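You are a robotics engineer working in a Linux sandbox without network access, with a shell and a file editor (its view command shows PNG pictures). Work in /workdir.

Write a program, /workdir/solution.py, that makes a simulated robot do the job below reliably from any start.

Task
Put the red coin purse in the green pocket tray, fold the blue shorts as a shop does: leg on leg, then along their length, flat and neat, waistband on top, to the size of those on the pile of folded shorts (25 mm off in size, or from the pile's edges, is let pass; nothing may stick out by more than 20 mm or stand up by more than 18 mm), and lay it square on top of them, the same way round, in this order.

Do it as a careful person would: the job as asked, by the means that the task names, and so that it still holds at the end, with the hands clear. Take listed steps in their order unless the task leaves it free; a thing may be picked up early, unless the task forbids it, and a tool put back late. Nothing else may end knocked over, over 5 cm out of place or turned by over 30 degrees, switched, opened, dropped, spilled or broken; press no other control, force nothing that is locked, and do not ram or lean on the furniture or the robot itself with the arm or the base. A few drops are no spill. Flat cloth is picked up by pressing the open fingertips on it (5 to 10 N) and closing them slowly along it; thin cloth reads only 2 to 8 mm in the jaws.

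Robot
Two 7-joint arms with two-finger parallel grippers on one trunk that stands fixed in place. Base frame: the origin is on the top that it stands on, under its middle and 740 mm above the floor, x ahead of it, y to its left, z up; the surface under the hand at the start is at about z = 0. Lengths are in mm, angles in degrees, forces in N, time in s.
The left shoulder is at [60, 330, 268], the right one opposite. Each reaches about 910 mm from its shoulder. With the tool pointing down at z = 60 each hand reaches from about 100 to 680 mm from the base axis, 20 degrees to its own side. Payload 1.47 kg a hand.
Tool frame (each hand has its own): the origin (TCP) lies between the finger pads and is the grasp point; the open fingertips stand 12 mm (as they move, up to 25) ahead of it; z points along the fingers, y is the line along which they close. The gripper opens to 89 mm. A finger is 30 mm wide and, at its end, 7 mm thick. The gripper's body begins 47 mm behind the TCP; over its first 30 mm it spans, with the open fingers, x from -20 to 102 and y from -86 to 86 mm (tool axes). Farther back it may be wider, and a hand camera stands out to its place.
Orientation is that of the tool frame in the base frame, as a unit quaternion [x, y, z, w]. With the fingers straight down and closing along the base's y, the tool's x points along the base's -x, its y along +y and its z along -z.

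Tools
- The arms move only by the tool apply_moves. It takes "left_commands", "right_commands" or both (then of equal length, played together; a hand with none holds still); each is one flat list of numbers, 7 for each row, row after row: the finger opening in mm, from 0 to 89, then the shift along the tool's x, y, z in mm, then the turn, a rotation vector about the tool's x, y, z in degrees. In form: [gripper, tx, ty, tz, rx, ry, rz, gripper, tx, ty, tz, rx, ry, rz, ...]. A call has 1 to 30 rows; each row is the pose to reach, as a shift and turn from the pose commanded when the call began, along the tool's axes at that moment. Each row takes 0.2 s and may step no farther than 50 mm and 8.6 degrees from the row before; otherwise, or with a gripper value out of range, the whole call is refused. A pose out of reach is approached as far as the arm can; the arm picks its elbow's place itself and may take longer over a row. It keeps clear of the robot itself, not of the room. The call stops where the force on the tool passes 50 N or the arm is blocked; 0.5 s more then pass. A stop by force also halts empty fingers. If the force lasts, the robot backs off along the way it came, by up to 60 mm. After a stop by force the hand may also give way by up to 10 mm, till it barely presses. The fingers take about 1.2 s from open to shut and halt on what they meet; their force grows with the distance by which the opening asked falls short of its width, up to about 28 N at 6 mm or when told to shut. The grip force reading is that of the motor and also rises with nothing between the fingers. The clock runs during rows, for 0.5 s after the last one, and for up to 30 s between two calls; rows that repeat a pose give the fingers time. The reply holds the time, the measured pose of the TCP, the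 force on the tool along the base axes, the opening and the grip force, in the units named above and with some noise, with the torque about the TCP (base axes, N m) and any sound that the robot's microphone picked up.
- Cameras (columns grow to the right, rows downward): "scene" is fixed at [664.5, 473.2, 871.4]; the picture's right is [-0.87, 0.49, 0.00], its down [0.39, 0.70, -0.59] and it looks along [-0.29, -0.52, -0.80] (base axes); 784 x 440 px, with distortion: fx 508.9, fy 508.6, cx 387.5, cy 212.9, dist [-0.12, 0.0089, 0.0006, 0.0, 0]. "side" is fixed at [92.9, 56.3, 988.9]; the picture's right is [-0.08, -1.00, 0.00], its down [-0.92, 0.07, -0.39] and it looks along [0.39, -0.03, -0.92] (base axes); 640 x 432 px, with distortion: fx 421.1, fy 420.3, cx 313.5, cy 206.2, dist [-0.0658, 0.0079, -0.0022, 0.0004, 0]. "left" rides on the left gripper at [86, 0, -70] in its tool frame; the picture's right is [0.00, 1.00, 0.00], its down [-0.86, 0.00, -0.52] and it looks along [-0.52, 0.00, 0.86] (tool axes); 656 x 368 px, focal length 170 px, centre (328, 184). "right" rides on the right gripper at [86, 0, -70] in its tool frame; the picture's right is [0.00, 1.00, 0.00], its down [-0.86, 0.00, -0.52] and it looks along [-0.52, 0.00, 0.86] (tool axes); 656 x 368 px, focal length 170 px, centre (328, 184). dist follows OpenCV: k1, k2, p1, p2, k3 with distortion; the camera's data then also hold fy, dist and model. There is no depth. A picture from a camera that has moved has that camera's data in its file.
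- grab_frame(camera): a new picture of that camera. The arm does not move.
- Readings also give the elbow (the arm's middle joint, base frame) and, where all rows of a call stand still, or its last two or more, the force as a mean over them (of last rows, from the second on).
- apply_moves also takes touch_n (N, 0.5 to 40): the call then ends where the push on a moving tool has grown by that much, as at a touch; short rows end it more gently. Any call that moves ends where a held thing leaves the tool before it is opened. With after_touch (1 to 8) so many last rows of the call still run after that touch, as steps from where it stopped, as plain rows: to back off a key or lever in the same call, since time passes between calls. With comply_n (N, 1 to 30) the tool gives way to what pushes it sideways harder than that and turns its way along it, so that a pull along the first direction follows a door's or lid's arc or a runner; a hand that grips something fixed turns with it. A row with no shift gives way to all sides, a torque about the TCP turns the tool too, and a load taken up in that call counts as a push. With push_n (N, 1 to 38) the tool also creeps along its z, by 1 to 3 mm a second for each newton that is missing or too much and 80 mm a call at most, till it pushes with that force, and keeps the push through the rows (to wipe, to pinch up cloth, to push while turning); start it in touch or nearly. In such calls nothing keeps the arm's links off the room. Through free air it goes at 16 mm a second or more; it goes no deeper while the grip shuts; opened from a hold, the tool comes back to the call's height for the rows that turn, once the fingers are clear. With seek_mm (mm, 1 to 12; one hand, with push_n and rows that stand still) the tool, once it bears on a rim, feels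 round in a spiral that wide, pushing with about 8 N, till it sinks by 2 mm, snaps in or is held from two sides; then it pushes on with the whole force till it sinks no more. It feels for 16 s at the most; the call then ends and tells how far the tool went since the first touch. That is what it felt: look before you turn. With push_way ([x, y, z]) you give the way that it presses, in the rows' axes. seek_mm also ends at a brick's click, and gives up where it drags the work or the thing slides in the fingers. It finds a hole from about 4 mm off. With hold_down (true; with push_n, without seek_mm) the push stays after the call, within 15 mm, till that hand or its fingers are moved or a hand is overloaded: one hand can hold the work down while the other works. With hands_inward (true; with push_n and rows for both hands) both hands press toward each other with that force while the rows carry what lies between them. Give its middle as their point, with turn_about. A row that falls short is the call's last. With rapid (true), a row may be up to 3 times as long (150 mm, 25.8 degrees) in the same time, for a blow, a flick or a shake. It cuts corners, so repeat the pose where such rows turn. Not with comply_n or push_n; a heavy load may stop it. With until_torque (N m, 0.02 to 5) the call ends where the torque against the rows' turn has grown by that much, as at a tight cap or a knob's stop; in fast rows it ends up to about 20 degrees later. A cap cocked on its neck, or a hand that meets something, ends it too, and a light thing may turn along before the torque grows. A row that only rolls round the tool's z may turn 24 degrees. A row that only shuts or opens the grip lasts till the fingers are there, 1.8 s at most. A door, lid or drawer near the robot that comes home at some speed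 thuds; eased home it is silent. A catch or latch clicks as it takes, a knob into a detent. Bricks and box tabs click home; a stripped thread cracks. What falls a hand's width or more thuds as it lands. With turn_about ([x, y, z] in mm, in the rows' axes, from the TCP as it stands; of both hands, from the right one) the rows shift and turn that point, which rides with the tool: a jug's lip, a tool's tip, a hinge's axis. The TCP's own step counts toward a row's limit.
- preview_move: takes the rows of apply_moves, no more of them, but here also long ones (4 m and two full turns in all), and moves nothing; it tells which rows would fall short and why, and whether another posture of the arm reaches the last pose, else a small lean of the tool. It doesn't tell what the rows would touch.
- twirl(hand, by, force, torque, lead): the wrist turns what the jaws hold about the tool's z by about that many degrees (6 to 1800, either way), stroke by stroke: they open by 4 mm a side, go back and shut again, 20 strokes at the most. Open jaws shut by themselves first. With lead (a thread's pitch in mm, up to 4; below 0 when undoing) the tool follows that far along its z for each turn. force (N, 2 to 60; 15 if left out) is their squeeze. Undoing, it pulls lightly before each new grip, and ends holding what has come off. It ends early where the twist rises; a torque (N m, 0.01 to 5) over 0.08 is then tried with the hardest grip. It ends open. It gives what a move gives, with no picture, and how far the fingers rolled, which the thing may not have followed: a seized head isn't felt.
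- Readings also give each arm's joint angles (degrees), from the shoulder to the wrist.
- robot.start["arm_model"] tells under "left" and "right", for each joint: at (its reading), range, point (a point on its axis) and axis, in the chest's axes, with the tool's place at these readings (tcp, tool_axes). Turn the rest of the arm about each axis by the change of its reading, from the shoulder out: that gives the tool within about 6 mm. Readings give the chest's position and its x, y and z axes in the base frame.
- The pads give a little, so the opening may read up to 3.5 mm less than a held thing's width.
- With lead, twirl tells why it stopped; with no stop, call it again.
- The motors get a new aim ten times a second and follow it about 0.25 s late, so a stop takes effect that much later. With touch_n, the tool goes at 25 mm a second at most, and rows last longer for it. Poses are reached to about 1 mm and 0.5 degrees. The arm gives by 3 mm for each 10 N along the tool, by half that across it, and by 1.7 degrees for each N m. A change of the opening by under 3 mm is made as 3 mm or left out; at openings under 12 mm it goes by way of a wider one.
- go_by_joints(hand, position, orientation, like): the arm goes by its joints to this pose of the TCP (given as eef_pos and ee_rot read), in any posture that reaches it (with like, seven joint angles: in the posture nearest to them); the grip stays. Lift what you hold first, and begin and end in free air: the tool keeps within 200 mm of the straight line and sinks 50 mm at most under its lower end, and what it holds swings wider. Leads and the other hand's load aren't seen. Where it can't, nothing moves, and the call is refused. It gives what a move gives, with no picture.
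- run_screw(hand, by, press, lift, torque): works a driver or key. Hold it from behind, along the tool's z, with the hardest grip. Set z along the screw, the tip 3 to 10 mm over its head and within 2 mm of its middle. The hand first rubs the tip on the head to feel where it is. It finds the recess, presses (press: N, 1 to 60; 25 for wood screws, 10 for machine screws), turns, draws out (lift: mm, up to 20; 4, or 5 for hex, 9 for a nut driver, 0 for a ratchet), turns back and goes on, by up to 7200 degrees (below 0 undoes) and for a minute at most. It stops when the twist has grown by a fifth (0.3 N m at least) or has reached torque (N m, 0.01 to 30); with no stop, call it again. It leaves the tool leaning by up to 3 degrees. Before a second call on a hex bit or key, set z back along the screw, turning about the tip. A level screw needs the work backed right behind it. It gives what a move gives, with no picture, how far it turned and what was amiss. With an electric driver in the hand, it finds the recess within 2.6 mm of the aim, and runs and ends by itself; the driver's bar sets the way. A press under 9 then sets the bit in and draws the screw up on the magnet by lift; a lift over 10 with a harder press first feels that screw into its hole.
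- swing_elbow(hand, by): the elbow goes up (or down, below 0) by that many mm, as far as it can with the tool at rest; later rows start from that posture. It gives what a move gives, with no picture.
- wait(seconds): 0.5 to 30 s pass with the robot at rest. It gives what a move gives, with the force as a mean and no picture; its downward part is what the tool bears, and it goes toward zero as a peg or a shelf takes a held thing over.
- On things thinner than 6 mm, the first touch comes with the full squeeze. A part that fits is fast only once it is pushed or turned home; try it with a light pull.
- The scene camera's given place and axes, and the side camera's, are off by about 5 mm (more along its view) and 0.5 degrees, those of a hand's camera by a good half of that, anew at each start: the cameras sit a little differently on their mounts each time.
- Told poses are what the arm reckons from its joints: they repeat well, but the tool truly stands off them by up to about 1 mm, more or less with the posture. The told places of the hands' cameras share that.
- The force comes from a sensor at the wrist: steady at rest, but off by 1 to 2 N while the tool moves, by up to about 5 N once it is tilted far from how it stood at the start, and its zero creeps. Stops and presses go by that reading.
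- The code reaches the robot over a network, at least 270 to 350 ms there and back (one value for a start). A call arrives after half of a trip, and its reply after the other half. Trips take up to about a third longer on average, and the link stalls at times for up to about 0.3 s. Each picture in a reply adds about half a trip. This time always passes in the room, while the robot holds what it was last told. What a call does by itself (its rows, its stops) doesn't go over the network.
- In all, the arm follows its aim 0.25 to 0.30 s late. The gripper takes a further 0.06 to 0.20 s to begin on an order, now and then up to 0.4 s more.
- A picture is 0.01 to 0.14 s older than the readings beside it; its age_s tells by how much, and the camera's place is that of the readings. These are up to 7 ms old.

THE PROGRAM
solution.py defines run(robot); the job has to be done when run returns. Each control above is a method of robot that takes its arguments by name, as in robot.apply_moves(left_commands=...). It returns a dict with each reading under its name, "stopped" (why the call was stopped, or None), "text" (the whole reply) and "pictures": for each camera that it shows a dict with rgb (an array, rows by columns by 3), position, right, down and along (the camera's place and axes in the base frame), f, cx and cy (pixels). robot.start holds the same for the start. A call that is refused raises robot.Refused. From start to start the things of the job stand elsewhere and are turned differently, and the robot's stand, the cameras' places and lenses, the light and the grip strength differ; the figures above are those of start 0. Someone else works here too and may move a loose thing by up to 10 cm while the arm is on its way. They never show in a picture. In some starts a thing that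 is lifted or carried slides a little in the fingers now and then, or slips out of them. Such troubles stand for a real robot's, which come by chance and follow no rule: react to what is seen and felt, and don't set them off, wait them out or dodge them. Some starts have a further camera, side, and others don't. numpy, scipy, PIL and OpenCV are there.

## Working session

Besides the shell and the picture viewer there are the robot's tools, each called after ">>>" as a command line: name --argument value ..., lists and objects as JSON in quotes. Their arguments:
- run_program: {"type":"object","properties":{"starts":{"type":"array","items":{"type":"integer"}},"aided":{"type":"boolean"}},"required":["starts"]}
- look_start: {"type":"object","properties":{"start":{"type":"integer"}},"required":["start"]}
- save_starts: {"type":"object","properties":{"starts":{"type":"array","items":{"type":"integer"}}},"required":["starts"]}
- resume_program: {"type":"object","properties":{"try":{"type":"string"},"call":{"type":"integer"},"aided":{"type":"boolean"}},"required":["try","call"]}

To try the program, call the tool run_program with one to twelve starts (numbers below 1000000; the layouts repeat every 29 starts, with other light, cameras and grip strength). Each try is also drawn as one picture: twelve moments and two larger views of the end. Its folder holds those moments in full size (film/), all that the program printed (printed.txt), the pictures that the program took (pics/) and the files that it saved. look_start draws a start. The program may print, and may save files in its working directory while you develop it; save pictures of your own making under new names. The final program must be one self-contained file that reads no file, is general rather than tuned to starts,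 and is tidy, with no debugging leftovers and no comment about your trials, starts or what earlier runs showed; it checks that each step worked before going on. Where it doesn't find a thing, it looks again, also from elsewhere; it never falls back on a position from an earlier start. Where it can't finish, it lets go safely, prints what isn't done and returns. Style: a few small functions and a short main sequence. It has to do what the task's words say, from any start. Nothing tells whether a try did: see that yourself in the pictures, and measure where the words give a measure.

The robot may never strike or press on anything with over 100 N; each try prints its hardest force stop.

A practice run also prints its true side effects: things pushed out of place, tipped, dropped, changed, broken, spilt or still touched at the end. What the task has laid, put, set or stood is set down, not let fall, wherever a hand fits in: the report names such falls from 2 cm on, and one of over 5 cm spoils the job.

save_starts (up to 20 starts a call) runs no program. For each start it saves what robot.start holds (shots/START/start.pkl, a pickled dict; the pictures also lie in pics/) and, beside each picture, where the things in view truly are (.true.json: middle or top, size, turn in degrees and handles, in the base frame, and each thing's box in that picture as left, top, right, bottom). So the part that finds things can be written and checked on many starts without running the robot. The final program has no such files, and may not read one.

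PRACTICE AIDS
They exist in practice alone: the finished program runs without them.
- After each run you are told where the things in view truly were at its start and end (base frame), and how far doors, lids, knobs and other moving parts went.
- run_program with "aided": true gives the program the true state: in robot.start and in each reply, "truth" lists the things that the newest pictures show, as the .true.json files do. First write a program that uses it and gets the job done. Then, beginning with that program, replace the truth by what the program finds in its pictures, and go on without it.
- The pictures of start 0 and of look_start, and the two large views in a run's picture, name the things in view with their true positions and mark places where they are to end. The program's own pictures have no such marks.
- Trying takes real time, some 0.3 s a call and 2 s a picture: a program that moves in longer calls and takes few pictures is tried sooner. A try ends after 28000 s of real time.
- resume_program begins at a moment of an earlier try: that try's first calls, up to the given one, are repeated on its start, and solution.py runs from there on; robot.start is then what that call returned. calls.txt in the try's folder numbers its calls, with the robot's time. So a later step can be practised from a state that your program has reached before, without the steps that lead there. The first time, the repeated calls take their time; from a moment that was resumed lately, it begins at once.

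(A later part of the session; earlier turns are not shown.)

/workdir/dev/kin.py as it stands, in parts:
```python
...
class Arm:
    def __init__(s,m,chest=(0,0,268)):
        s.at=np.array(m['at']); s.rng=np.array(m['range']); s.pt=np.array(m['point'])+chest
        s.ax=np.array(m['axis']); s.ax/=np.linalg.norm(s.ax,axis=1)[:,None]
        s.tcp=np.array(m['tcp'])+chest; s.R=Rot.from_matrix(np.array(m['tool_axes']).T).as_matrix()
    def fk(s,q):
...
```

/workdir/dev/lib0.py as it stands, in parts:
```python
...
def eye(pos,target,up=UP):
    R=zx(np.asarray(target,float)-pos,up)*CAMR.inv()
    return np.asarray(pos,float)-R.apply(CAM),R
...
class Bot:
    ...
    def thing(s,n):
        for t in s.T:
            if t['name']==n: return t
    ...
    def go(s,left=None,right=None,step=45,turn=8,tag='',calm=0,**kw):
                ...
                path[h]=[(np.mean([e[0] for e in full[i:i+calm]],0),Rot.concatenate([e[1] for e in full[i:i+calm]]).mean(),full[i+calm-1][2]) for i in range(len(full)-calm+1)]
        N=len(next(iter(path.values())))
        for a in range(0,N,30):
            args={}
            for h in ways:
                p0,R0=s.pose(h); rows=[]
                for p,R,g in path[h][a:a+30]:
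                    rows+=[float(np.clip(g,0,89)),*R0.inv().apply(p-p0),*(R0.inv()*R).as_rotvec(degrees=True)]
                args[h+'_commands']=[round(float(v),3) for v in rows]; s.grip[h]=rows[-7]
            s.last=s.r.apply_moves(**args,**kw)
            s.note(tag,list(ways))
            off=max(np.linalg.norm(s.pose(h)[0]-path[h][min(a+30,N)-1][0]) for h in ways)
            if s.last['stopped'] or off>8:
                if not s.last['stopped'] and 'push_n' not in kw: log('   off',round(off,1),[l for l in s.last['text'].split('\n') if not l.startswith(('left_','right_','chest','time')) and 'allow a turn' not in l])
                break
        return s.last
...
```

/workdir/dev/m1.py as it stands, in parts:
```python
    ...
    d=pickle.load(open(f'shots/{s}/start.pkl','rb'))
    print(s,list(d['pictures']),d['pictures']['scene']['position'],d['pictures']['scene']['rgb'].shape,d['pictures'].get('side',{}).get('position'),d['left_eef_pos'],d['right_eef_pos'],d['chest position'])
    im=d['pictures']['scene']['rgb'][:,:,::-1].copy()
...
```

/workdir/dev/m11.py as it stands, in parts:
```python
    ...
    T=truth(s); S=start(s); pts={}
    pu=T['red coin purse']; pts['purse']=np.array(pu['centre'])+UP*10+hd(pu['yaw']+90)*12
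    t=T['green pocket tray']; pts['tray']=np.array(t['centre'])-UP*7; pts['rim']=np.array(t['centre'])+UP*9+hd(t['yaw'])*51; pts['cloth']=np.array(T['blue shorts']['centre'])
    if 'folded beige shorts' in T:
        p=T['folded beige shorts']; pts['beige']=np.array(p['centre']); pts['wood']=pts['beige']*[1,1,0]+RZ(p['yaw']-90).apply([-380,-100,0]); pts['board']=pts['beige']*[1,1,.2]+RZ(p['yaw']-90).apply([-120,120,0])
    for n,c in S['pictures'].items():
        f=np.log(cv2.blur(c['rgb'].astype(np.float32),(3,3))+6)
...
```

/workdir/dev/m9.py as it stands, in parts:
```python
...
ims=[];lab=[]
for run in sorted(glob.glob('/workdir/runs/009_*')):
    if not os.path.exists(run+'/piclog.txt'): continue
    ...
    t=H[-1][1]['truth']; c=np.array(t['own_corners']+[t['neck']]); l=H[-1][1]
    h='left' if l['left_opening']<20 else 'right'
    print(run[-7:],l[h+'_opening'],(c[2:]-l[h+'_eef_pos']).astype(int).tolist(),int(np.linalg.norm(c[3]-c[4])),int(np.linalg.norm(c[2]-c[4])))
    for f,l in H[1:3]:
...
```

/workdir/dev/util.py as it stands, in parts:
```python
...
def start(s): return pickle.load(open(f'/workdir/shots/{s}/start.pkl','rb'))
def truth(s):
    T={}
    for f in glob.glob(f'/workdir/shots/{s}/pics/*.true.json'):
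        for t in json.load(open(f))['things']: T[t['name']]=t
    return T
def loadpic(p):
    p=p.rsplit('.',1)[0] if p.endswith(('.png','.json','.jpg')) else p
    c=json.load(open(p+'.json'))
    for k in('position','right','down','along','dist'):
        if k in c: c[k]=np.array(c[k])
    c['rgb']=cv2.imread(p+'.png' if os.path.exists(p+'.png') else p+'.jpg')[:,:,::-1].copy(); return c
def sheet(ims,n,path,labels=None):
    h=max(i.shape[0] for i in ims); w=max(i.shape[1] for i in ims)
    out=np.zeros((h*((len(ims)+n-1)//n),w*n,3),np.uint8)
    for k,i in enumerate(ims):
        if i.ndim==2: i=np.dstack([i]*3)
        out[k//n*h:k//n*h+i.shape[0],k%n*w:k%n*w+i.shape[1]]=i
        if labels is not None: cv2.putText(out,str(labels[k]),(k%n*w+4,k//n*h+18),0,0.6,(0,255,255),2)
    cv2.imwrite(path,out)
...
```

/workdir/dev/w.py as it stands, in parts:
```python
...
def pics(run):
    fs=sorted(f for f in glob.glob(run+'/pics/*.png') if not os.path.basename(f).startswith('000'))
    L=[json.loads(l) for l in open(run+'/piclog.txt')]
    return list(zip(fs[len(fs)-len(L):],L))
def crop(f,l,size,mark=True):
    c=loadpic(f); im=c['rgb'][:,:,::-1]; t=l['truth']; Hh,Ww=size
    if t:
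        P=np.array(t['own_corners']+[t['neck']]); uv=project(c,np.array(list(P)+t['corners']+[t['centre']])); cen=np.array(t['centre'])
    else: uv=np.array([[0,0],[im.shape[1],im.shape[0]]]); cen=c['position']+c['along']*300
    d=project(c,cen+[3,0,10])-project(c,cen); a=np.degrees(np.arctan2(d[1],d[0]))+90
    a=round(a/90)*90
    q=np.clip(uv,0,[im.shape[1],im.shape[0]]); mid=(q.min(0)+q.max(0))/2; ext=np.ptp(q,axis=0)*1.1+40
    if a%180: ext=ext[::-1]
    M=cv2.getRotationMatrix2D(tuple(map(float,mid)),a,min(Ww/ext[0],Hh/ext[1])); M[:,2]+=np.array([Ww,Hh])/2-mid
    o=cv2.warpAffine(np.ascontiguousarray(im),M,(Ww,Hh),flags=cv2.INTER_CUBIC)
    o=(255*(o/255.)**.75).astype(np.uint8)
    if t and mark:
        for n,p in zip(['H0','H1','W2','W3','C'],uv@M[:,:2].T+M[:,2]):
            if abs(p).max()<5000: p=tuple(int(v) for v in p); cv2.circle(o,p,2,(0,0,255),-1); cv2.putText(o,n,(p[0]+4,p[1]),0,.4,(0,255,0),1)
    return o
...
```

View /workdir/dev/a.png

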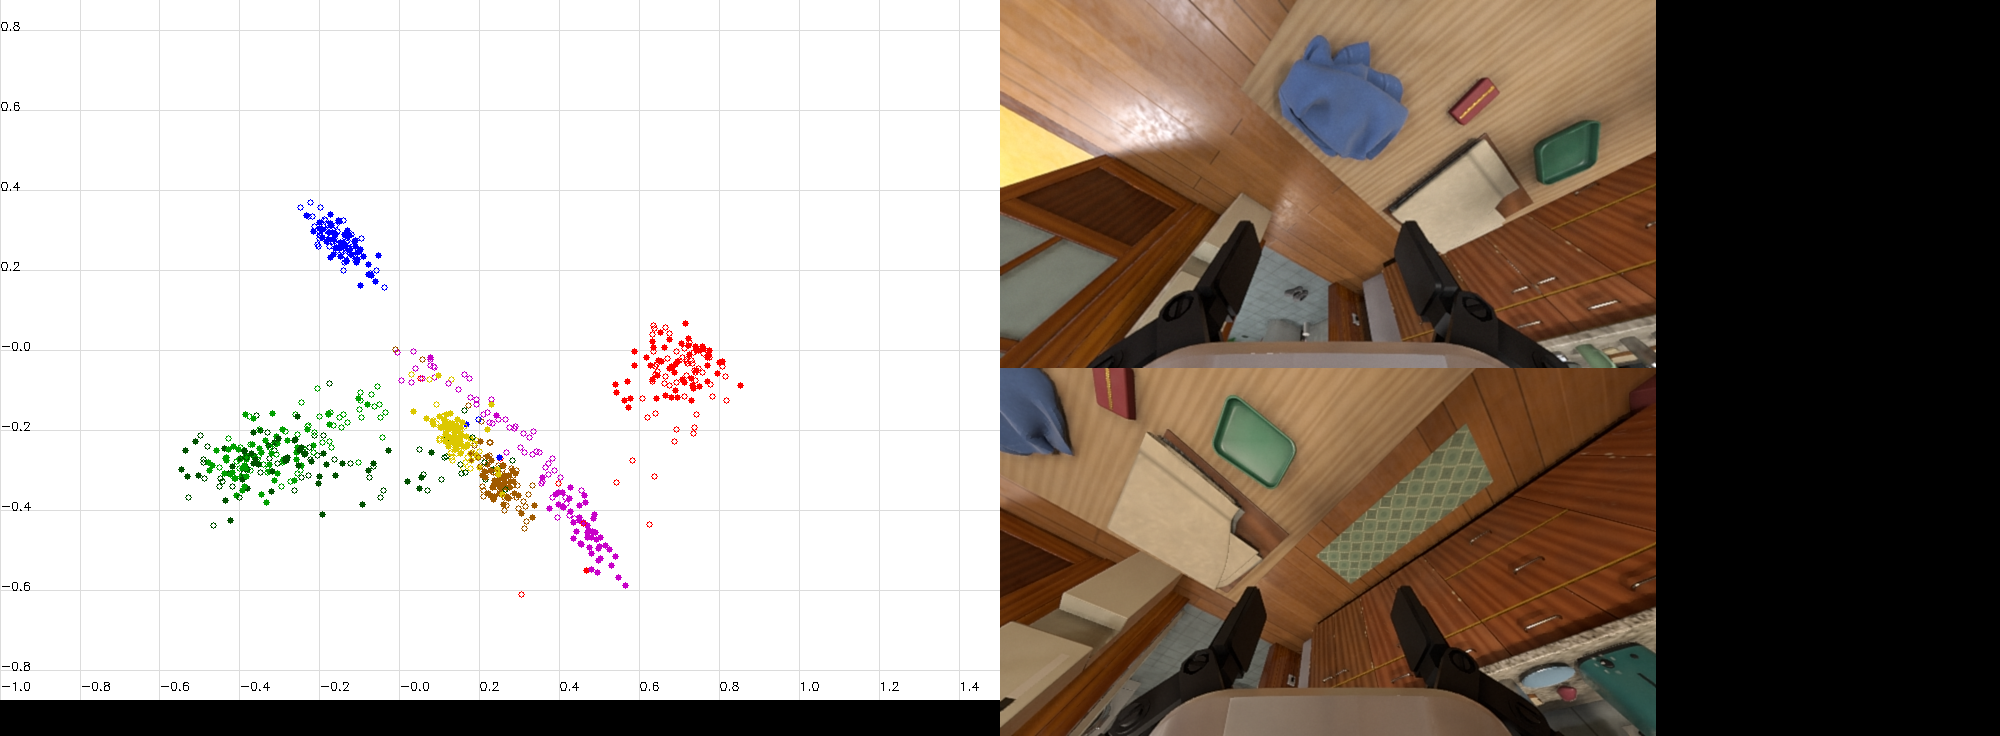

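```bash
mkdir -p /workdir/src; cd /workdir/src; cat > a_base.py <<'E'
"""Puts the purse in the tray, folds the shorts as a shop does and lays them on the pile.

Lengths are in mm, angles in degrees and places in the base frame.
"""
from collections import namedtuple

import cv2
import numpy as np
from scipy import ndimage
from scipy.spatial.transform import Rotation

HANDS = ("left", "right")
OTHER = {"left": "right", "right": "left"}
SIDE = {"left": 1, "right": -1}
UP = np.array([0.0, 0.0, 1.0])
OPEN, SHUT = 89, 0
TIP = 24                                  # shut fingertips, ahead of the TCP
CAMERA = np.array([86.0, 0.0, -70.0])     # hand camera in the tool frame
CAMERA_LEAN = 31                          # angle between its view and the fingers

Pose = namedtuple("Pose", "at rot grip", defaults=(None, None, None))   # None: as before
Blob = namedtuple("Blob", "at size yaw outline whole")                  # yaw of the long side


class Trouble(Exception):
    """A step did not work."""


# ---------------------------------------------------------------- geometry

def vec(*xyz):
    return np.array(xyz, float)


def norm(v):
    return np.linalg.norm(v, axis=-1)


def flat(v):
    return v * [1, 1, 0]


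def toward(yaw):
    return vec(np.cos(np.radians(yaw)), np.sin(np.radians(yaw)), 0)


def heading(v):
    return float(np.degrees(np.arctan2(v[1], v[0])))


def wrap(angle, period=360):
    return (angle + period / 2) % period - period / 2


def spin(axis, angle):
    return Rotation.from_rotvec(np.asarray(axis, float) * angle, degrees=True)


def tool(yaw, tilt=0, roll=0):
    """Fingers leaning from straight down toward yaw; unrolled, the camera is ahead of them."""
    return Rotation.from_euler("ZYXZ", [yaw, -tilt, 180, roll], degrees=True) if False else (
        spin(UP, yaw) * spin([0, 1, 0], -tilt) * spin([1, 0, 0], 180) * spin(UP, roll))


# ---------------------------------------------------------------- motion

class Arm:
    """Kinematics of one arm, for choosing poses and postures that it can reach."""

    def __init__(self, start, hand):
        model = {key: np.array(value) for key, value in start["arm_model"][hand].items()}
        self.zero, self.axes, self.tool_axes = model["at"], model["axis"], model["tool_axes"].T
        self.low, self.high = model["range"].T
        self.points = model["point"] + start["chest position"]
        self.tcp = model["tcp"] + start["chest position"]
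        self.shoulder, self.side = self.points[0], SIDE[hand]

    def forward(self, angles):
        rot, shift = np.tile(np.eye(3), (len(angles), 1, 1)), np.zeros((len(angles), 3))
        joints, axes = [], []
        for point, axis, turn in zip(self.points, self.axes, (angles - self.zero).T):
            joints.append(rot @ point + shift)
            axes.append(rot @ axis)
            rot = rot @ Rotation.from_rotvec(np.outer(turn, axis), degrees=True).as_matrix()
            shift = joints[-1] - rot @ point
        return rot @ self.tcp + shift, rot @ self.tool_axes, np.stack(joints, 1), np.stack(axes, 1)

    def solve(self, angles, at, rot):
        """Joint angles near the given ones for each pose, and how badly each one fits."""
        ease = vec(1, 1, 0.5, 1, 1, 1, 2)
        for _ in range(35):
            tcp, now, joints, axes = self.forward(angles)
            twist = Rotation.from_matrix(rot @ now.transpose(0, 2, 1)).as_rotvec()
            error = np.hstack([(at - tcp) / 300, twist])
            jac = np.dstack([np.cross(axes, tcp[:, None] - joints) / 300, axes]) * ease[:, None]
            pull = np.linalg.solve(jac.transpose(0, 2, 1) @ jac + 3e-3 * np.eye(6), error[..., None])
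            step = ease * (jac @ pull)[..., 0]
            step /= np.maximum(1, 2.5 * np.abs(step).max(1, keepdims=True))
            angles = np.clip(angles + np.degrees(step), self.low, self.high)
        return angles, 5000 * np.maximum(norm(error) - 0.005, 0) + self.strain(angles, at, rot, joints)

    def strain(self, angles, at, rot, joints):
        """A cost that grows near joint limits, the table, the arms' feet and the trunk."""
        elbow, wrist = joints[:, 3], joints[:, 5]
        parts = np.stack([elbow, (elbow + wrist) / 2, wrist, joints[:, 6],
                          at + rot @ vec(0, 0, -130), at + rot @ vec(50, 0, -90)], 1)
        cost = 2 * np.maximum(80 - parts[..., 2], 0).max(1)
        for foot, top, room in ((self.shoulder, 280, 150), (self.shoulder * [1, -1, 1], 600, 180),
                                (vec(0, 0, 0), 1000, 140)):
            gap = np.hypot(norm(flat(parts - foot)), np.maximum(parts[..., 2] - top, 0))
            cost += np.maximum(room - gap, 0).max(1)
        slack = np.minimum(angles - self.low, self.high - angles)
        cost += np.maximum(vec(15, 35, 15, 8, 25, 15, 20) - slack, 0).sum(1)
        return cost + 0.05 * np.abs(angles[:, 2] + 15 * self.side) + 0.02 * np.abs(angles[:, 4])

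    def rate(self, ways):
        """For lists of poses, all equally long: the cost of each and its best first posture."""
        seeds = []
        for way in ways:
            bearing = self.axes[0, 2] * heading(way[0].at - way[0].rot.apply([0, 0, 250]) - self.shoulder)
            seeds += [[bearing - 0.6 * upper, -30, upper, 120, fore, 60, 0]
                      for upper in (-45, 0, 45) for fore in (-70, 0, 70)]
        angles, worst, first = np.array(seeds), 0, None
        for poses in zip(*ways):
            angles, cost = self.solve(angles, np.repeat([p.at for p in poses], 9, 0),
                                      np.repeat([p.rot.as_matrix() for p in poses], 9, 0))
            worst, first = np.maximum(worst, cost), angles if first is None else first
        best = worst.reshape(-1, 9).argmin(1) + 9 * np.arange(len(ways))
        return worst[best], first[best]


def between(a, b, share):
    turn = Rotation.from_rotvec((a.rot.inv() * b.rot).as_rotvec() * share)
    return Pose(a.at + share * (b.at - a.at), a.rot * turn, a.grip + share * (b.grip - a.grip))


def smoothed(path, rows):
    """The path as a running mean, which keeps hanging cloth from swinging."""
    padded = path[:1] * (rows - 1) + path + path[-1:] * (rows - 1)
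    spans = [padded[i:i + rows] for i in range(len(path) + rows - 1)]
    return [Pose(np.mean([p.at for p in span], 0), Rotation.concatenate([p.rot for p in span]).mean(),
                 span[-1].grip) for span in spans]


class Rig:
    """The robot, moved by poses in the base frame."""

    def __init__(self, robot):
        self.robot, self.state = robot, robot.start
        self.arms = {hand: Arm(robot.start, hand) for hand in HANDS}
        self.grips = dict.fromkeys(HANDS, OPEN)

    def pose(self, hand):
        return Pose(vec(*self.state[hand + "_eef_pos"]), Rotation.from_quat(self.state[hand + "_ee_rot"]),
                    self.grips[hand])

    def opening(self, hand):
        return self.state[hand + "_opening"]

    def distance(self, hand, place):
        return norm(flat(place - self.arms[hand].shoulder))

    def bearing(self, hand, place):
        return heading(place - self.arms[hand].shoulder)

    def picture(self, camera):
        return View(self.robot.grab_frame(camera=camera)["pictures"][camera], camera in HANDS)

    def wait(self, seconds):
        self.state = self.robot.wait(seconds=seconds)

    def paths(self, ways, step):
        """Rows for each hand, such that the hands pass their way points together."""
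        paths = {hand: [self.pose(hand)] for hand in ways}
        for points in zip(*ways.values()):
            legs = [(path, path[-1], Pose(*(old if new is None else new for old, new in zip(path[-1], point))))
                    for path, point in zip(paths.values(), points)]
            rows = 1 + int(max(max(norm(b.at - a.at) / step, np.degrees((a.rot.inv() * b.rot).magnitude()) / 8)
                               for _, a, b in legs))
            for path, a, b in legs:
                path += [between(a, b, (row + 1) / rows) for row in range(rows)]
        return paths

    def move_both(self, ways, step=45, calm=1, **feel):
        """Follows a list of poses for each hand; tells whether a touch ended the move."""
        paths = {hand: smoothed(path, calm)[1:] for hand, path in self.paths(ways, step).items()}
        while any(paths.values()):
            commands, aims = {}, {}
            for hand, path in paths.items():
                here, part, paths[hand] = self.pose(hand), path[:30], path[30:]
                rows = [[np.clip(p.grip, SHUT, OPEN), *here.rot.inv().apply(p.at - here.at),
                         *(here.rot.inv() * p.rot).as_rotvec(degrees=True)] for p in part]
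                commands[hand + "_commands"] = np.round(rows, 3).ravel().tolist()
                aims[hand], self.grips[hand] = part[-1].at, part[-1].grip
            self.state = self.robot.apply_moves(**commands, **feel)
            stop = self.state["stopped"]
            if stop and "touch_n" in feel and "force" in stop:
                return True
            if stop or ("push_n" not in feel and max(norm(self.pose(h).at - aims[h]) for h in aims) > 20):
                raise Trouble(stop or "a hand could not reach its place")
        return False

    def move(self, hand, *poses, **how):
        return self.move_both({hand: poses}, **how)

    def travel(self, hand, ways, costs=0):
        """Goes by the joints to the start of the easiest of these ways, and returns that way."""
        strain, postures = self.arms[hand].rate(ways)
        for i in [i for i in np.argsort(strain + costs) if strain[i] < 70][:8]:
            first = ways[i][0]
            try:
                self.state = self.robot.go_by_joints(hand=hand, position=first.at.tolist(),
                                                     orientation=first.rot.as_quat().tolist(),
                                                     like=postures[i].tolist())
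            except self.robot.Refused:
                continue
            if norm(self.pose(hand).at - first.at) < 10:
                return ways[i]
        raise Trouble(f"the {hand} arm found no way")

    def park(self, hand, yaw=10):
        at = flat(self.arms[hand].shoulder) + 330 * toward(yaw * SIDE[hand]) + 430 * UP
        if norm(self.pose(hand).at - at) > 20:
            self.travel(hand, [[Pose(at, tool(yaw * SIDE[hand], tilt))] for tilt in (35, 20)], [0, 20])

    def look(self, hand, place, height):
        """A picture from the hand's camera, taken as squarely above the place as it can be."""
        ways, costs, bearing = [], [], self.bearing(hand, place)
        for turn in (0, -45, 45, -90, 90):
            for back in (-80, 0, 80, 180):
                rot = tool(bearing + turn, CAMERA_LEAN - 8 + np.degrees(np.arctan2(back, height)))
                ways.append([Pose(place - back * toward(bearing + turn) + height * UP - rot.apply(CAMERA), rot)])
                costs.append(abs(turn) / 15 + abs(back) / 8)
        self.travel(hand, ways, costs)
        return self.picture(hand)


# ---------------------------------------------------------------- seeing

class View:
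    """A picture with its camera's data. Colours are logarithms of red and blue over green."""

    def __init__(self, picture, on_hand):
        self.rgb, self.at = picture["rgb"], vec(*picture["position"])
        self.axes = np.array([picture[name] for name in ("right", "down", "along")], float)
        self.focal = vec(picture["f"], picture.get("fy", picture["f"]))
        self.centre = vec(picture["cx"], picture["cy"])
        self.bend = (0, 0) if picture.get("dist") is None else picture["dist"][:2]
        red, self.light, blue = cv2.split(np.log(cv2.GaussianBlur(self.rgb.astype(np.float32), (0, 0), 0.8) + 6))
        self.red, self.blue = red - self.light, blue - self.light
        self.sight = np.ones_like(red)
        if on_hand:
            self.sight[int(0.6 * len(red)):] = 0

    def pixels(self, points):
        seen = (points - self.at) @ self.axes.T
        xy = seen[..., :2] / np.maximum(seen[..., 2:], 1e-3)
        square = np.minimum((xy ** 2).sum(-1, keepdims=True), 1.6)
        return self.centre + self.focal * xy * (1 + square * (self.bend[0] + square * self.bend[1]))

    def sample(self, layer, points, outside=-1):
        where = np.clip(self.pixels(points), -9, 9999).astype(np.float32)
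        return cv2.remap(layer, where, None, cv2.INTER_LINEAR, borderValue=outside)

    def match(self, colour):
        """Above zero where the picture shows this colour."""
        if colour == "red":
            return np.minimum(self.red + self.blue - 0.28, self.red - 0.35)
        if colour == "green":
            return np.minimum(-0.25 - self.red - self.blue, -self.red)
        if colour == "beige":
            return np.minimum(0.13 - np.abs(self.red - self.blue - 0.34), self.light - 4.3)
        return np.minimum(self.blue - 0.06, 0.1 - self.red)


def grid(middle, reach, cell, first=(1, 0, 0), second=(0, 1, 0)):
    """Points of a square patch of a plane, rows along the first axis."""
    steps = np.arange(-reach, reach + cell / 2, cell)
    return middle + steps[:, None, None] * vec(*first) + steps[None, :, None] * vec(*second)


def outlines(mask, points, bridge=3):
    """Outlines of the patches in a mask over a grid, as points in space, largest first."""
    mask = cv2.morphologyEx(mask.astype(np.uint8), cv2.MORPH_CLOSE,
                            cv2.getStructuringElement(cv2.MORPH_ELLIPSE, (bridge, bridge)))
    found = cv2.findContours(mask, cv2.RETR_EXTERNAL, cv2.CHAIN_APPROX_NONE)[0]
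    return [points[c[:, 0, 1], c[:, 0, 0]] for c in sorted(found, key=cv2.contourArea, reverse=True) if len(c) > 12]


def blobs(view, colour, points):
    """Patches of one colour on a level grid, each with its smallest rectangle."""
    cell, found = norm(points[0, 1] - points[0, 0]), []
    shown = (view.sample(view.match(colour), points) > 0) & (view.sample(view.sight, points) > 0.5)
    inner = ndimage.minimum_filter(view.sight, 9, mode="constant")
    for outline in outlines(shown, points, 2 * int(6 / cell) + 1):
        (x, y), size, yaw = cv2.minAreaRect(outline[:, :2].astype(np.float32))
        whole = view.sample(inner, outline[None]).min() > 0.5
        found.append(Blob(vec(x, y, outline[0, 2]), vec(max(size), min(size)), yaw + 90 * (size[0] < size[1]),
                          outline, whole))
    return found


E
python3 - <<'E'
import re
s=open('/workdir/src/a_base.py').read()
s=s.replace('''    return Rotation.from_euler("ZYXZ", [yaw, -tilt, 180, roll], degrees=True) if False else (
        spin(UP, yaw) * spin([0, 1, 0], -tilt) * spin([1, 0, 0], 180) * spin(UP, roll))''','''    return spin(UP, yaw) * spin([0, 1, 0], -tilt) * spin([1, 0, 0], 180) * spin(UP, roll)''')
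open('/workdir/src/a_base.py','w').write(s)
E
cat > b_find.py <<'E'
Thing = namedtuple("Thing", "name colour height least most")   # bounds of length and width
PURSE = Thing("purse", "red", 17, (60, 32), (125, 85))
TRAY = Thing("tray", "green", 19, (110, 80), (200, 160))
HEAP = Thing("shorts", "blue", 30, (150, 100), (800, 700))
PILE = Thing("pile", "beige", 38, (240, 200), (420, 380))


def sightings(view, thing, points):
    return [b for b in blobs(view, thing.colour, points) if (b.size > thing.least).all() and (b.size < thing.most).all()]


def locate(views, thing):
    """The rough place on which most views agree, or None."""
    table, best, place = grid(vec(350, 0, thing.height), 900, 4), 0.5, None
    for view in views:
        for blob in sightings(view, thing, table):
            patch = grid(blob.at, blob.size[1] / 4, 4)
            votes = sum(((v.sample(v.sight, patch) > 0.5) * ((v.sample(v.match(thing.colour), patch) > 0) - 0.3)).mean()
                        for v in views) + 0.2 * blob.whole
            if votes > best and blob.at[0] > -50:
                best, place = votes, blob.at
    return place


def search(rig, thing):
    """Looks over the table from the parked hands, turning them further each time."""
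    for yaw in (10, 45, -15):
        for hand in HANDS:
            rig.park(hand, yaw)
        place = locate([rig.picture(camera) for camera in rig.robot.start["pictures"]], thing)
        if place is not None:
            return place
    raise Trouble(f"the {thing.name} could not be found")


def measure(view, thing, near):
    """The thing as this view shows it near the given place, or None."""
    found = sightings(view, thing, grid(flat(near) + thing.height * UP, 300, 1))
    return min(found, key=lambda blob: norm(blob.at - near), default=None)


def inspect(rig, hand, thing, near, height):
    """Measures the thing from right above it; returns the measure and the view."""
    for _ in range(4):
        view = rig.look(hand, near, height)
        blob = measure(view, thing, near)
        if blob and blob.whole and norm(flat(blob.at - near)) < 0.25 * height:
            return blob, view
        near, height = blob.at if blob else search(rig, thing), height + 30
    raise Trouble(f"the {thing.name} could not be measured")


# ---------------------------------------------------------------- purse

def grip_ways(rig, hand, purse, tray):
    """Ways over purse and tray that close across the purse and lay it along the tray."""
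    ways, costs = [], []
    for yaw in (purse.yaw, purse.yaw + 180):
        for end in tray.yaw + np.arange(0, 360, 90):
            if abs(wrap(end - yaw)) < 100:
                ways.append([Pose(flat(purse.at) + 130 * UP, tool(yaw)), Pose(flat(purse.at) + 26 * UP, tool(yaw)),
                             Pose(flat(tray.at) + 130 * UP, tool(end)), Pose(flat(tray.at) + 26 * UP, tool(end))])
                costs.append(abs(wrap(end - yaw)) / 30 + abs(wrap(end - tray.yaw, 180)) / 15)
    return ways, costs


def pick_purse(rig, hand, purse, tray):
    """Takes the purse, following it if it has moved; returns the way on to the tray."""
    for _ in range(4):
        way = rig.travel(hand, *grip_ways(rig, hand, purse, tray))
        seen = measure(rig.picture(hand), PURSE, purse.at)
        if seen and seen.whole and norm(seen.at - purse.at) < 10 and abs(wrap(seen.yaw - purse.yaw, 180)) < 10:
            rig.move(hand, Pose(way[1].at + 25 * UP, grip=80))
            if not rig.move(hand, way[1], step=5, touch_n=6):
                rig.move(hand, Pose(grip=SHUT))
                if 0.7 * purse.size[1] < rig.opening(hand) < 1.2 * purse.size[1]:
                    return way
            rig.move(hand, Pose(grip=OPEN), way[0])
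        purse = inspect(rig, hand, PURSE, seen.at if seen else purse.at, 260)[0]
    raise Trouble("the purse could not be taken")


def lies_in(purse, tray):
    off = spin(UP, -tray.yaw).apply(purse.outline - tray.at)
    return (np.abs(off[:, :2]) < tray.size / 2 - 3).all()


def stow_purse(rig, purse_at, tray_at):
    """Puts the purse in the tray and looks that it lies there; returns the tray."""
    hand = min(HANDS, key=lambda h: sum(abs(rig.distance(h, at) - 430) ** 3 for at in (purse_at, tray_at)))
    rig.park(OTHER[hand])
    for _ in range(5):
        tray, view = inspect(rig, hand, TRAY, tray_at, 280)
        purse = measure(view, PURSE, tray.at)
        if purse and lies_in(purse, tray):
            return tray
        try:
            purse = inspect(rig, hand, PURSE, purse.at if purse else purse_at, 260)[0]
            way = pick_purse(rig, hand, purse, tray)
            rig.move(hand, way[0], Pose(way[2].at + 50 * UP, way[2].rot), step=35)
            tray = measure(rig.picture(hand), TRAY, tray.at) or tray
            rig.move(hand, Pose(flat(tray.at) + 130 * UP), Pose(flat(tray.at) + 50 * UP))
            rig.move(hand, Pose(flat(tray.at) + 20 * UP), step=4, touch_n=3)
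            rig.move(hand, Pose(grip=rig.opening(hand) + 16))
        except Trouble as trouble:
            print("Trying the purse again:", trouble)
            set_down(rig, hand)
        rig.move(hand, Pose(flat(rig.pose(hand).at) + 110 * UP), Pose(flat(rig.pose(hand).at) + 170 * UP, grip=OPEN))
        tray_at = tray.at
    raise Trouble("the purse is not in the tray")


def set_down(rig, hand):
    """Lowers what the hand still holds till it touches, and lets go."""
    if rig.grips[hand] == SHUT and rig.opening(hand) > 1.5:
        rig.move(hand, Pose(flat(rig.pose(hand).at) + 26 * UP), step=5, touch_n=4)
    rig.move(hand, Pose(grip=min(OPEN, rig.opening(hand) + 20)))


E
cat > c_corner.py <<'E'
# ---------------------------------------------------------------- finding the waist

Corner = namedtuple("Corner", "at before after flaw")   # its two edges as unit vectors


def edge(points):
    """Middle, direction and waviness of the line through these points."""
    middle = points.mean(0)
    _, spread, axes = np.linalg.svd(points - middle, full_matrices=False)
    return middle, axes[0] * np.sign(axes[0] @ (points[-1] - points[0])), spread[1] / np.sqrt(len(points))


def meeting(lines):
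    """The point nearest to lines given as point and direction, and its distance from each."""
    across = [np.eye(3) - np.outer(way, way) / (way @ way) for _, way in lines]
    at = np.linalg.lstsq(sum(across), sum(m @ p for m, (p, _) in zip(across, lines)), rcond=None)[0]
    return at, np.array([norm(m @ (at - p)) for m, (p, _) in zip(across, lines)])


def corners(outline, arm):
    """Corners that jut from an outline; flaw is least for sharp square ones with straight edges."""
    outline = ndimage.gaussian_filter1d(outline, 1.5, axis=0, mode="wrap")
    run = np.cumsum(norm(outline - np.roll(outline, 1, 0)))
    line = np.stack([np.interp(np.arange(run[-1]), run, c, period=run[-1]) for c in outline.T], 1)
    inside = np.cross(line - line[0], np.roll(line, -1, 0) - line[0]).sum(0)
    into, out = line - np.roll(line, arm // 2, 0), np.roll(line, -(arm // 2), 0) - line
    bend = np.degrees(np.arctan2(np.cross(into, out) @ inside / (norm(inside) + 1e-9), (into * out).sum(1)))
    found = []
    for i in np.flatnonzero((bend > 35) & (bend == ndimage.maximum_filter1d(bend, arm, mode="wrap"))):
        a, b = (edge(line[(i + way * np.arange(4, arm)) % len(line)]) for way in (-1, 1))
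        blunt = norm(meeting([a[:2], b[:2]])[0] - line[i])
        angle = np.degrees(np.arccos(np.clip(a[1] @ b[1], -1, 1)))
        found.append(Corner(line[i], a[1], b[1], blunt + 2 * (a[2] + b[2]) + abs(angle - 92) / 8))
    return sorted(found, key=lambda corner: corner.flaw)


def lying_corners(view, near):
    points = grid(flat(near) + 10 * UP, 400, 1)
    shown = (view.sample(view.match("blue"), points) > 0) & (view.sample(view.sight, points) > 0.5)
    inner = ndimage.minimum_filter(view.sight, 15, mode="constant")
    return [corner for outline in outlines(shown, points)[:1] for corner in corners(outline, 28)
            if view.sample(inner, corner.at[None, None])[0, 0] > 0.5]


def stitching(view, corner, along, across):
    """How strongly seams and stitches run beside the edge 'along' of a lying corner."""
    points = corner + np.arange(5, 52)[:, None, None] * across + np.arange(6, 28)[None, :, None] * along
    on_cloth = view.sample(ndimage.minimum_filter(view.match("blue"), 3), points) > 0
    light = view.sample(view.light, points)
    ridges = ndimage.gaussian_filter1d(light, 1.5, axis=0, order=2)[:22]
    return float((ridges * on_cloth[:22]).mean(1).std())


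E
cat > dbg.py <<'E'

# ================= development only =================
import json as _json, time as _time, traceback as _tb
_T0=_time.time(); TRUTH={}; RIG=[None]
def log(*a):
    f=lambda x: np.round(x).astype(int).tolist() if isinstance(x,np.ndarray) else round(x,2) if isinstance(x,float) else x
    with open('log.txt','a') as o: print(*[f(x) for x in a],file=o)
def cloth():
    t=TRUTH.get('blue shorts'); return np.array(t['own_corners']+[t['neck']]) if t else np.zeros((5,3))
class Spy:
    def __init__(s,r):
        s.r=r; s.start=dict(r.start); s.Refused=r.Refused; s.last=r.start; s.n=0; s.np=0; s.tag=''
        if 'arm_model' not in s.start: s.start['arm_model']=ARM_MODEL
        for t in r.start.get('truth') or []: TRUTH[t['name']]=t
    def __getattr__(s,name):
        def call(**kw):
            who=[f.name for f in _tb.extract_stack()[:-1] if f.name not in('move','move_both','<listcomp>','picture','travel','wait','pic')][-1]
            s.n+=1
            try: L=getattr(s.r,name)(**kw)
            except s.Refused as e:
                log(f'#{s.n} {who} REFUSED',str(e)[:80],kw.get('hand'),np.array(kw.get('position',[])),np.array(kw.get('like',[]))); raise
            for t in L.get('truth') or []: TRUTH[t['name']]=t
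            I=lambda v:' '.join('%.0f'%x for x in v)
            if name=='grab_frame':
                t=TRUTH.get('blue shorts')
                with open('piclog.txt','a') as f: print(_json.dumps({'cam':kw['camera'],'tag':s.tag or who,'truth':t,**{k:s.last[k] for h in HANDS for k in(h+'_eef_pos',h+'_ee_rot',h+'_opening')}}),file=f)
                log(f'#{s.n}   pic{s.np}',kw['camera'],s.tag or who,*((str(cloth().astype(int).tolist()).replace(', ',','),t['top_z']) if t else ())); s.np+=1; s.tag=''
            elif 'left_eef_pos' in L:
                s.last=L; hs=[h for h in HANDS if h+'_commands' in kw or kw.get('hand')==h]
                log(f"#{s.n} [{_time.time()-_T0:.0f}s t={L['time']:.0f}] {who}{'*' if name=='go_by_joints' else ''}",*[f"{h[0].upper()}({I(L[h+'_eef_pos'])}) o={L[h+'_opening']} F({I(L[h+'_ft_force'])}) q({I(L[h+'_joint angles'])})" for h in hs],(L['stopped'] or '')[:100])
                x=[l[:150] for l in L['text'].split('\n') if l and not l.startswith(('left_','right_','chest','time','stopped in','stops so')) and 'allow a turn' not in l]
                if x: log('      !',x)
            return L
        return call
def pic(rig,tag,*cams):
    for c in cams:
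        try: rig.robot.tag=tag; v=rig.picture(c)
        except rig.robot.Refused: v=None
    return v
def resume(robot):
    rig=Rig(robot)
    for h in HANDS: rig.grips[h]=0 if rig.opening(h)<12 else min(89,rig.opening(h))
    return rig
def variant(robot,n):
    return int(abs(robot.start['pictures']['scene']['position']).sum()*10+.5)%n
_run=run; _print=print
def print(*a,**k):
    _print(*a,**k)
    if not k: log('PRINT',*a)
def run(robot):
    try: _run(Spy(robot))
    except Exception as e: log('CRASH',_tb.format_exc()[-700:])
E
python3 - <<'E'
import pickle
S=pickle.load(open('/workdir/shots/0/start.pkl','rb'))
open('/workdir/src/dbg.py','a').write('ARM_MODEL='+repr({h:S['arm_model'][h] for h in('left','right')})+'\n')
E
cd ../dev; cat > S.py <<'E'
import glob as _g
from w import *
for _f in sorted(_g.glob('/workdir/src/[a-h]_*.py')): exec(compile(open(_f).read(),_f,'exec'))
def view(f): return View(loadpic(f),f.endswith(('left.png','right.png')))
def rgb(v,points): return v.sample(np.ascontiguousarray(v.rgb[:,:,::-1]),points,0)
E
cat > t1.py <<'E'
from S import *
import time
for s in range(29):
    S=start(s); T=truth(s); Vs=[View(p,n in HANDS) for n,p in S['pictures'].items()]; o=[]; t=time.time()
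    for th,n in((PURSE,'red coin purse'),(TRAY,'green pocket tray'),(HEAP,'blue shorts'),(PILE,'folded beige shorts')):
        p=locate(Vs,th); o.append(None if p is None else int(norm(flat(p-T[n]['centre']))) if n in T else '?')
    print(s,o,'%.1f'%(time.time()-t),end=' | ')
print()
for run in sorted(glob.glob('/workdir/runs/009_*')):
    if not os.path.exists(run+'/piclog.txt'): continue
    for f,l in pics(run)[:2]:
        v=view(f); w=np.array(l['truth']['own_corners'][3]); C=lying_corners(v,w); c=C[0]
        print(run[-2:],l['tag'],[(int(norm(c.at-w)),round(float(c.flaw),1)) for c in C[:3]],int(wrap(heading(c.before)-heading(np.subtract(*np.array(l['truth']['own_corners'])[[0,2]]))-35)),round(stitching(v,c.at,c.before,c.after)/stitching(v,c.at,c.after,c.before),2))
a=Arm(start(4),'left'); S=start(4); print(a.forward(np.array([[79,-21,-45,80,6,100,-54.]]))[0]); t=time.time(); print(a.rate([[Pose(vec(400,139,560),tool(-90,25))]]*20)[1][0],time.time()-t)
E
python3 t1.py
```

```text
0 [4, 4, 81, 12] 0.6 | 1 [9, 7, 15, 15] 0.5 | 2 [7, 2, 14, 71] 0.5 | 3 [12, 10, 15, 8] 0.6 | 4 [5, 10, 91, 104] 0.5 | 5 [4, 7, 48, 13] 0.6 | 6 [2, 6, 55, 0] 0.5 | 7 [5, 16, 19, 43] 0.6 | 8 [4, 0, 2, 30] 0.6 | 9 [16, 8, 25, '?'] 0.7 | 10 [11, 8, 21, 53] 0.6 | 11 [5, 2, 10, 19] 0.7 | 12 [7, 4, 9, 15] 0.8 | 13 [2, 6, 16, 57] 0.7 | 14 [12, 14, 4, 12] 0.6 | 15 [8, 3, 15, 78] 0.7 | 16 [16, 21, 16, 33] 0.6 | 17 [15, 15, 59, 49] 0.6 | 18 [5, 9, 69, 30] 0.6 | 19 [6, 6, 27, 18] 0.6 | 20 [12, 1, 97, 67] 0.5 | 21 [7, 4, 35, 99] 0.5 | 22 [6, 14, 10, '?'] 0.6 | 23 [8, 11, 25, 3] 0.5 | 24 [3, 8, 23, 26] 0.5 | 25 [8, 12, 12, '?'] 0.7 | 26 [8, 9, 65, 99] 0.6 | 27 [6, 3, 7, 8] 0.6 | 28 [17, 3, 5, 64] 0.7 | 
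t1 heap [(16, 2.6), (85, 8.1), (238, 17.7)] 67 0.89
10 heap [(12, 2.6), (84, 7.9), (240, 17.7)] 65 1.09
10 near [(208, 2.2), (12, 4.5), (214, 6.7)] -147 2.13
12 heap [(15, 3.4), (84, 8.5), (245, 16.2)] 68 0.98
12 near [(84, 8.0), (237, 13.7), (221, 17.9)] 97 0.51
14 heap [(13, 3.3), (86, 8.3), (235, 14.5)] 67 1.24
14 near [(88, 8.2), (226, 9.1), (212, 18.9)] 94 0.36
16 heap [(19, 3.7), (90, 8.4), (241, 15.9)] 68 0.6
16 near [(91, 7.9), (228, 8.9), (212, 15.7)] 99 0.57
23 heap [(13, 2.8), (146, 6.7), (79, 9.0)] 67 1.14
23 near [(238, 16.8), (217, 18.5), (213, 30.8)] -131 1.31
t3 heap [(16, 2.7), (87, 8.0), (248, 17.5)] 68 1.25
t3 near [(85, 8.3), (243, 16.3)] 92 1.03
t4 heap [(14, 2.4), (87, 8.1), (253, 18.1)] 68 2.0
t4 near [(13, 3.8), (87, 8.7), (235, 10.3)] 64 1.04
t5 heap [(15, 4.1), (81, 8.3), (233, 15.3)] 64 1.36
t5 near [(222, 7.1), (83, 7.3), (215, 15.5)] -118 1.4
t6 heap [(13, 3.0), (87, 8.3), (245, 16.8)] 68 0.81
[[403.00247274 141.70204348 560.43632587]]
[ 30.57584768 -12.18634101 -13.51972715  78.75782033  21.69223933
 104.29652132 -65.78549586] 0.08538150787353516
```

```bash
cd /workdir/dev; cat > t2.py <<'E'
from S import *
ims=[]
for run in sorted(glob.glob('/workdir/runs/009_*'))[:8]:
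    if not os.path.exists(run+'/piclog.txt'): continue
    P=pics(run)[:2]; w=np.array(P[0][1]['truth']['own_corners'][3]); c=lying_corners(view(P[0][0]),w)[0]
    for f,l in P:
        v=view(f); pts=c.at+np.arange(-10,70,.4)[:,None,None]*c.before+np.arange(-10,70,.4)[None,:,None]*c.after
        g=v.sample(v.light,pts); g=np.clip((g-np.median(g[40:100,40:140]))*350+128,0,255).astype(np.uint8); ims.append(g)
sheet(ims,7,'a.png')
E
python3 t2.py
```

```text
(no output)
```

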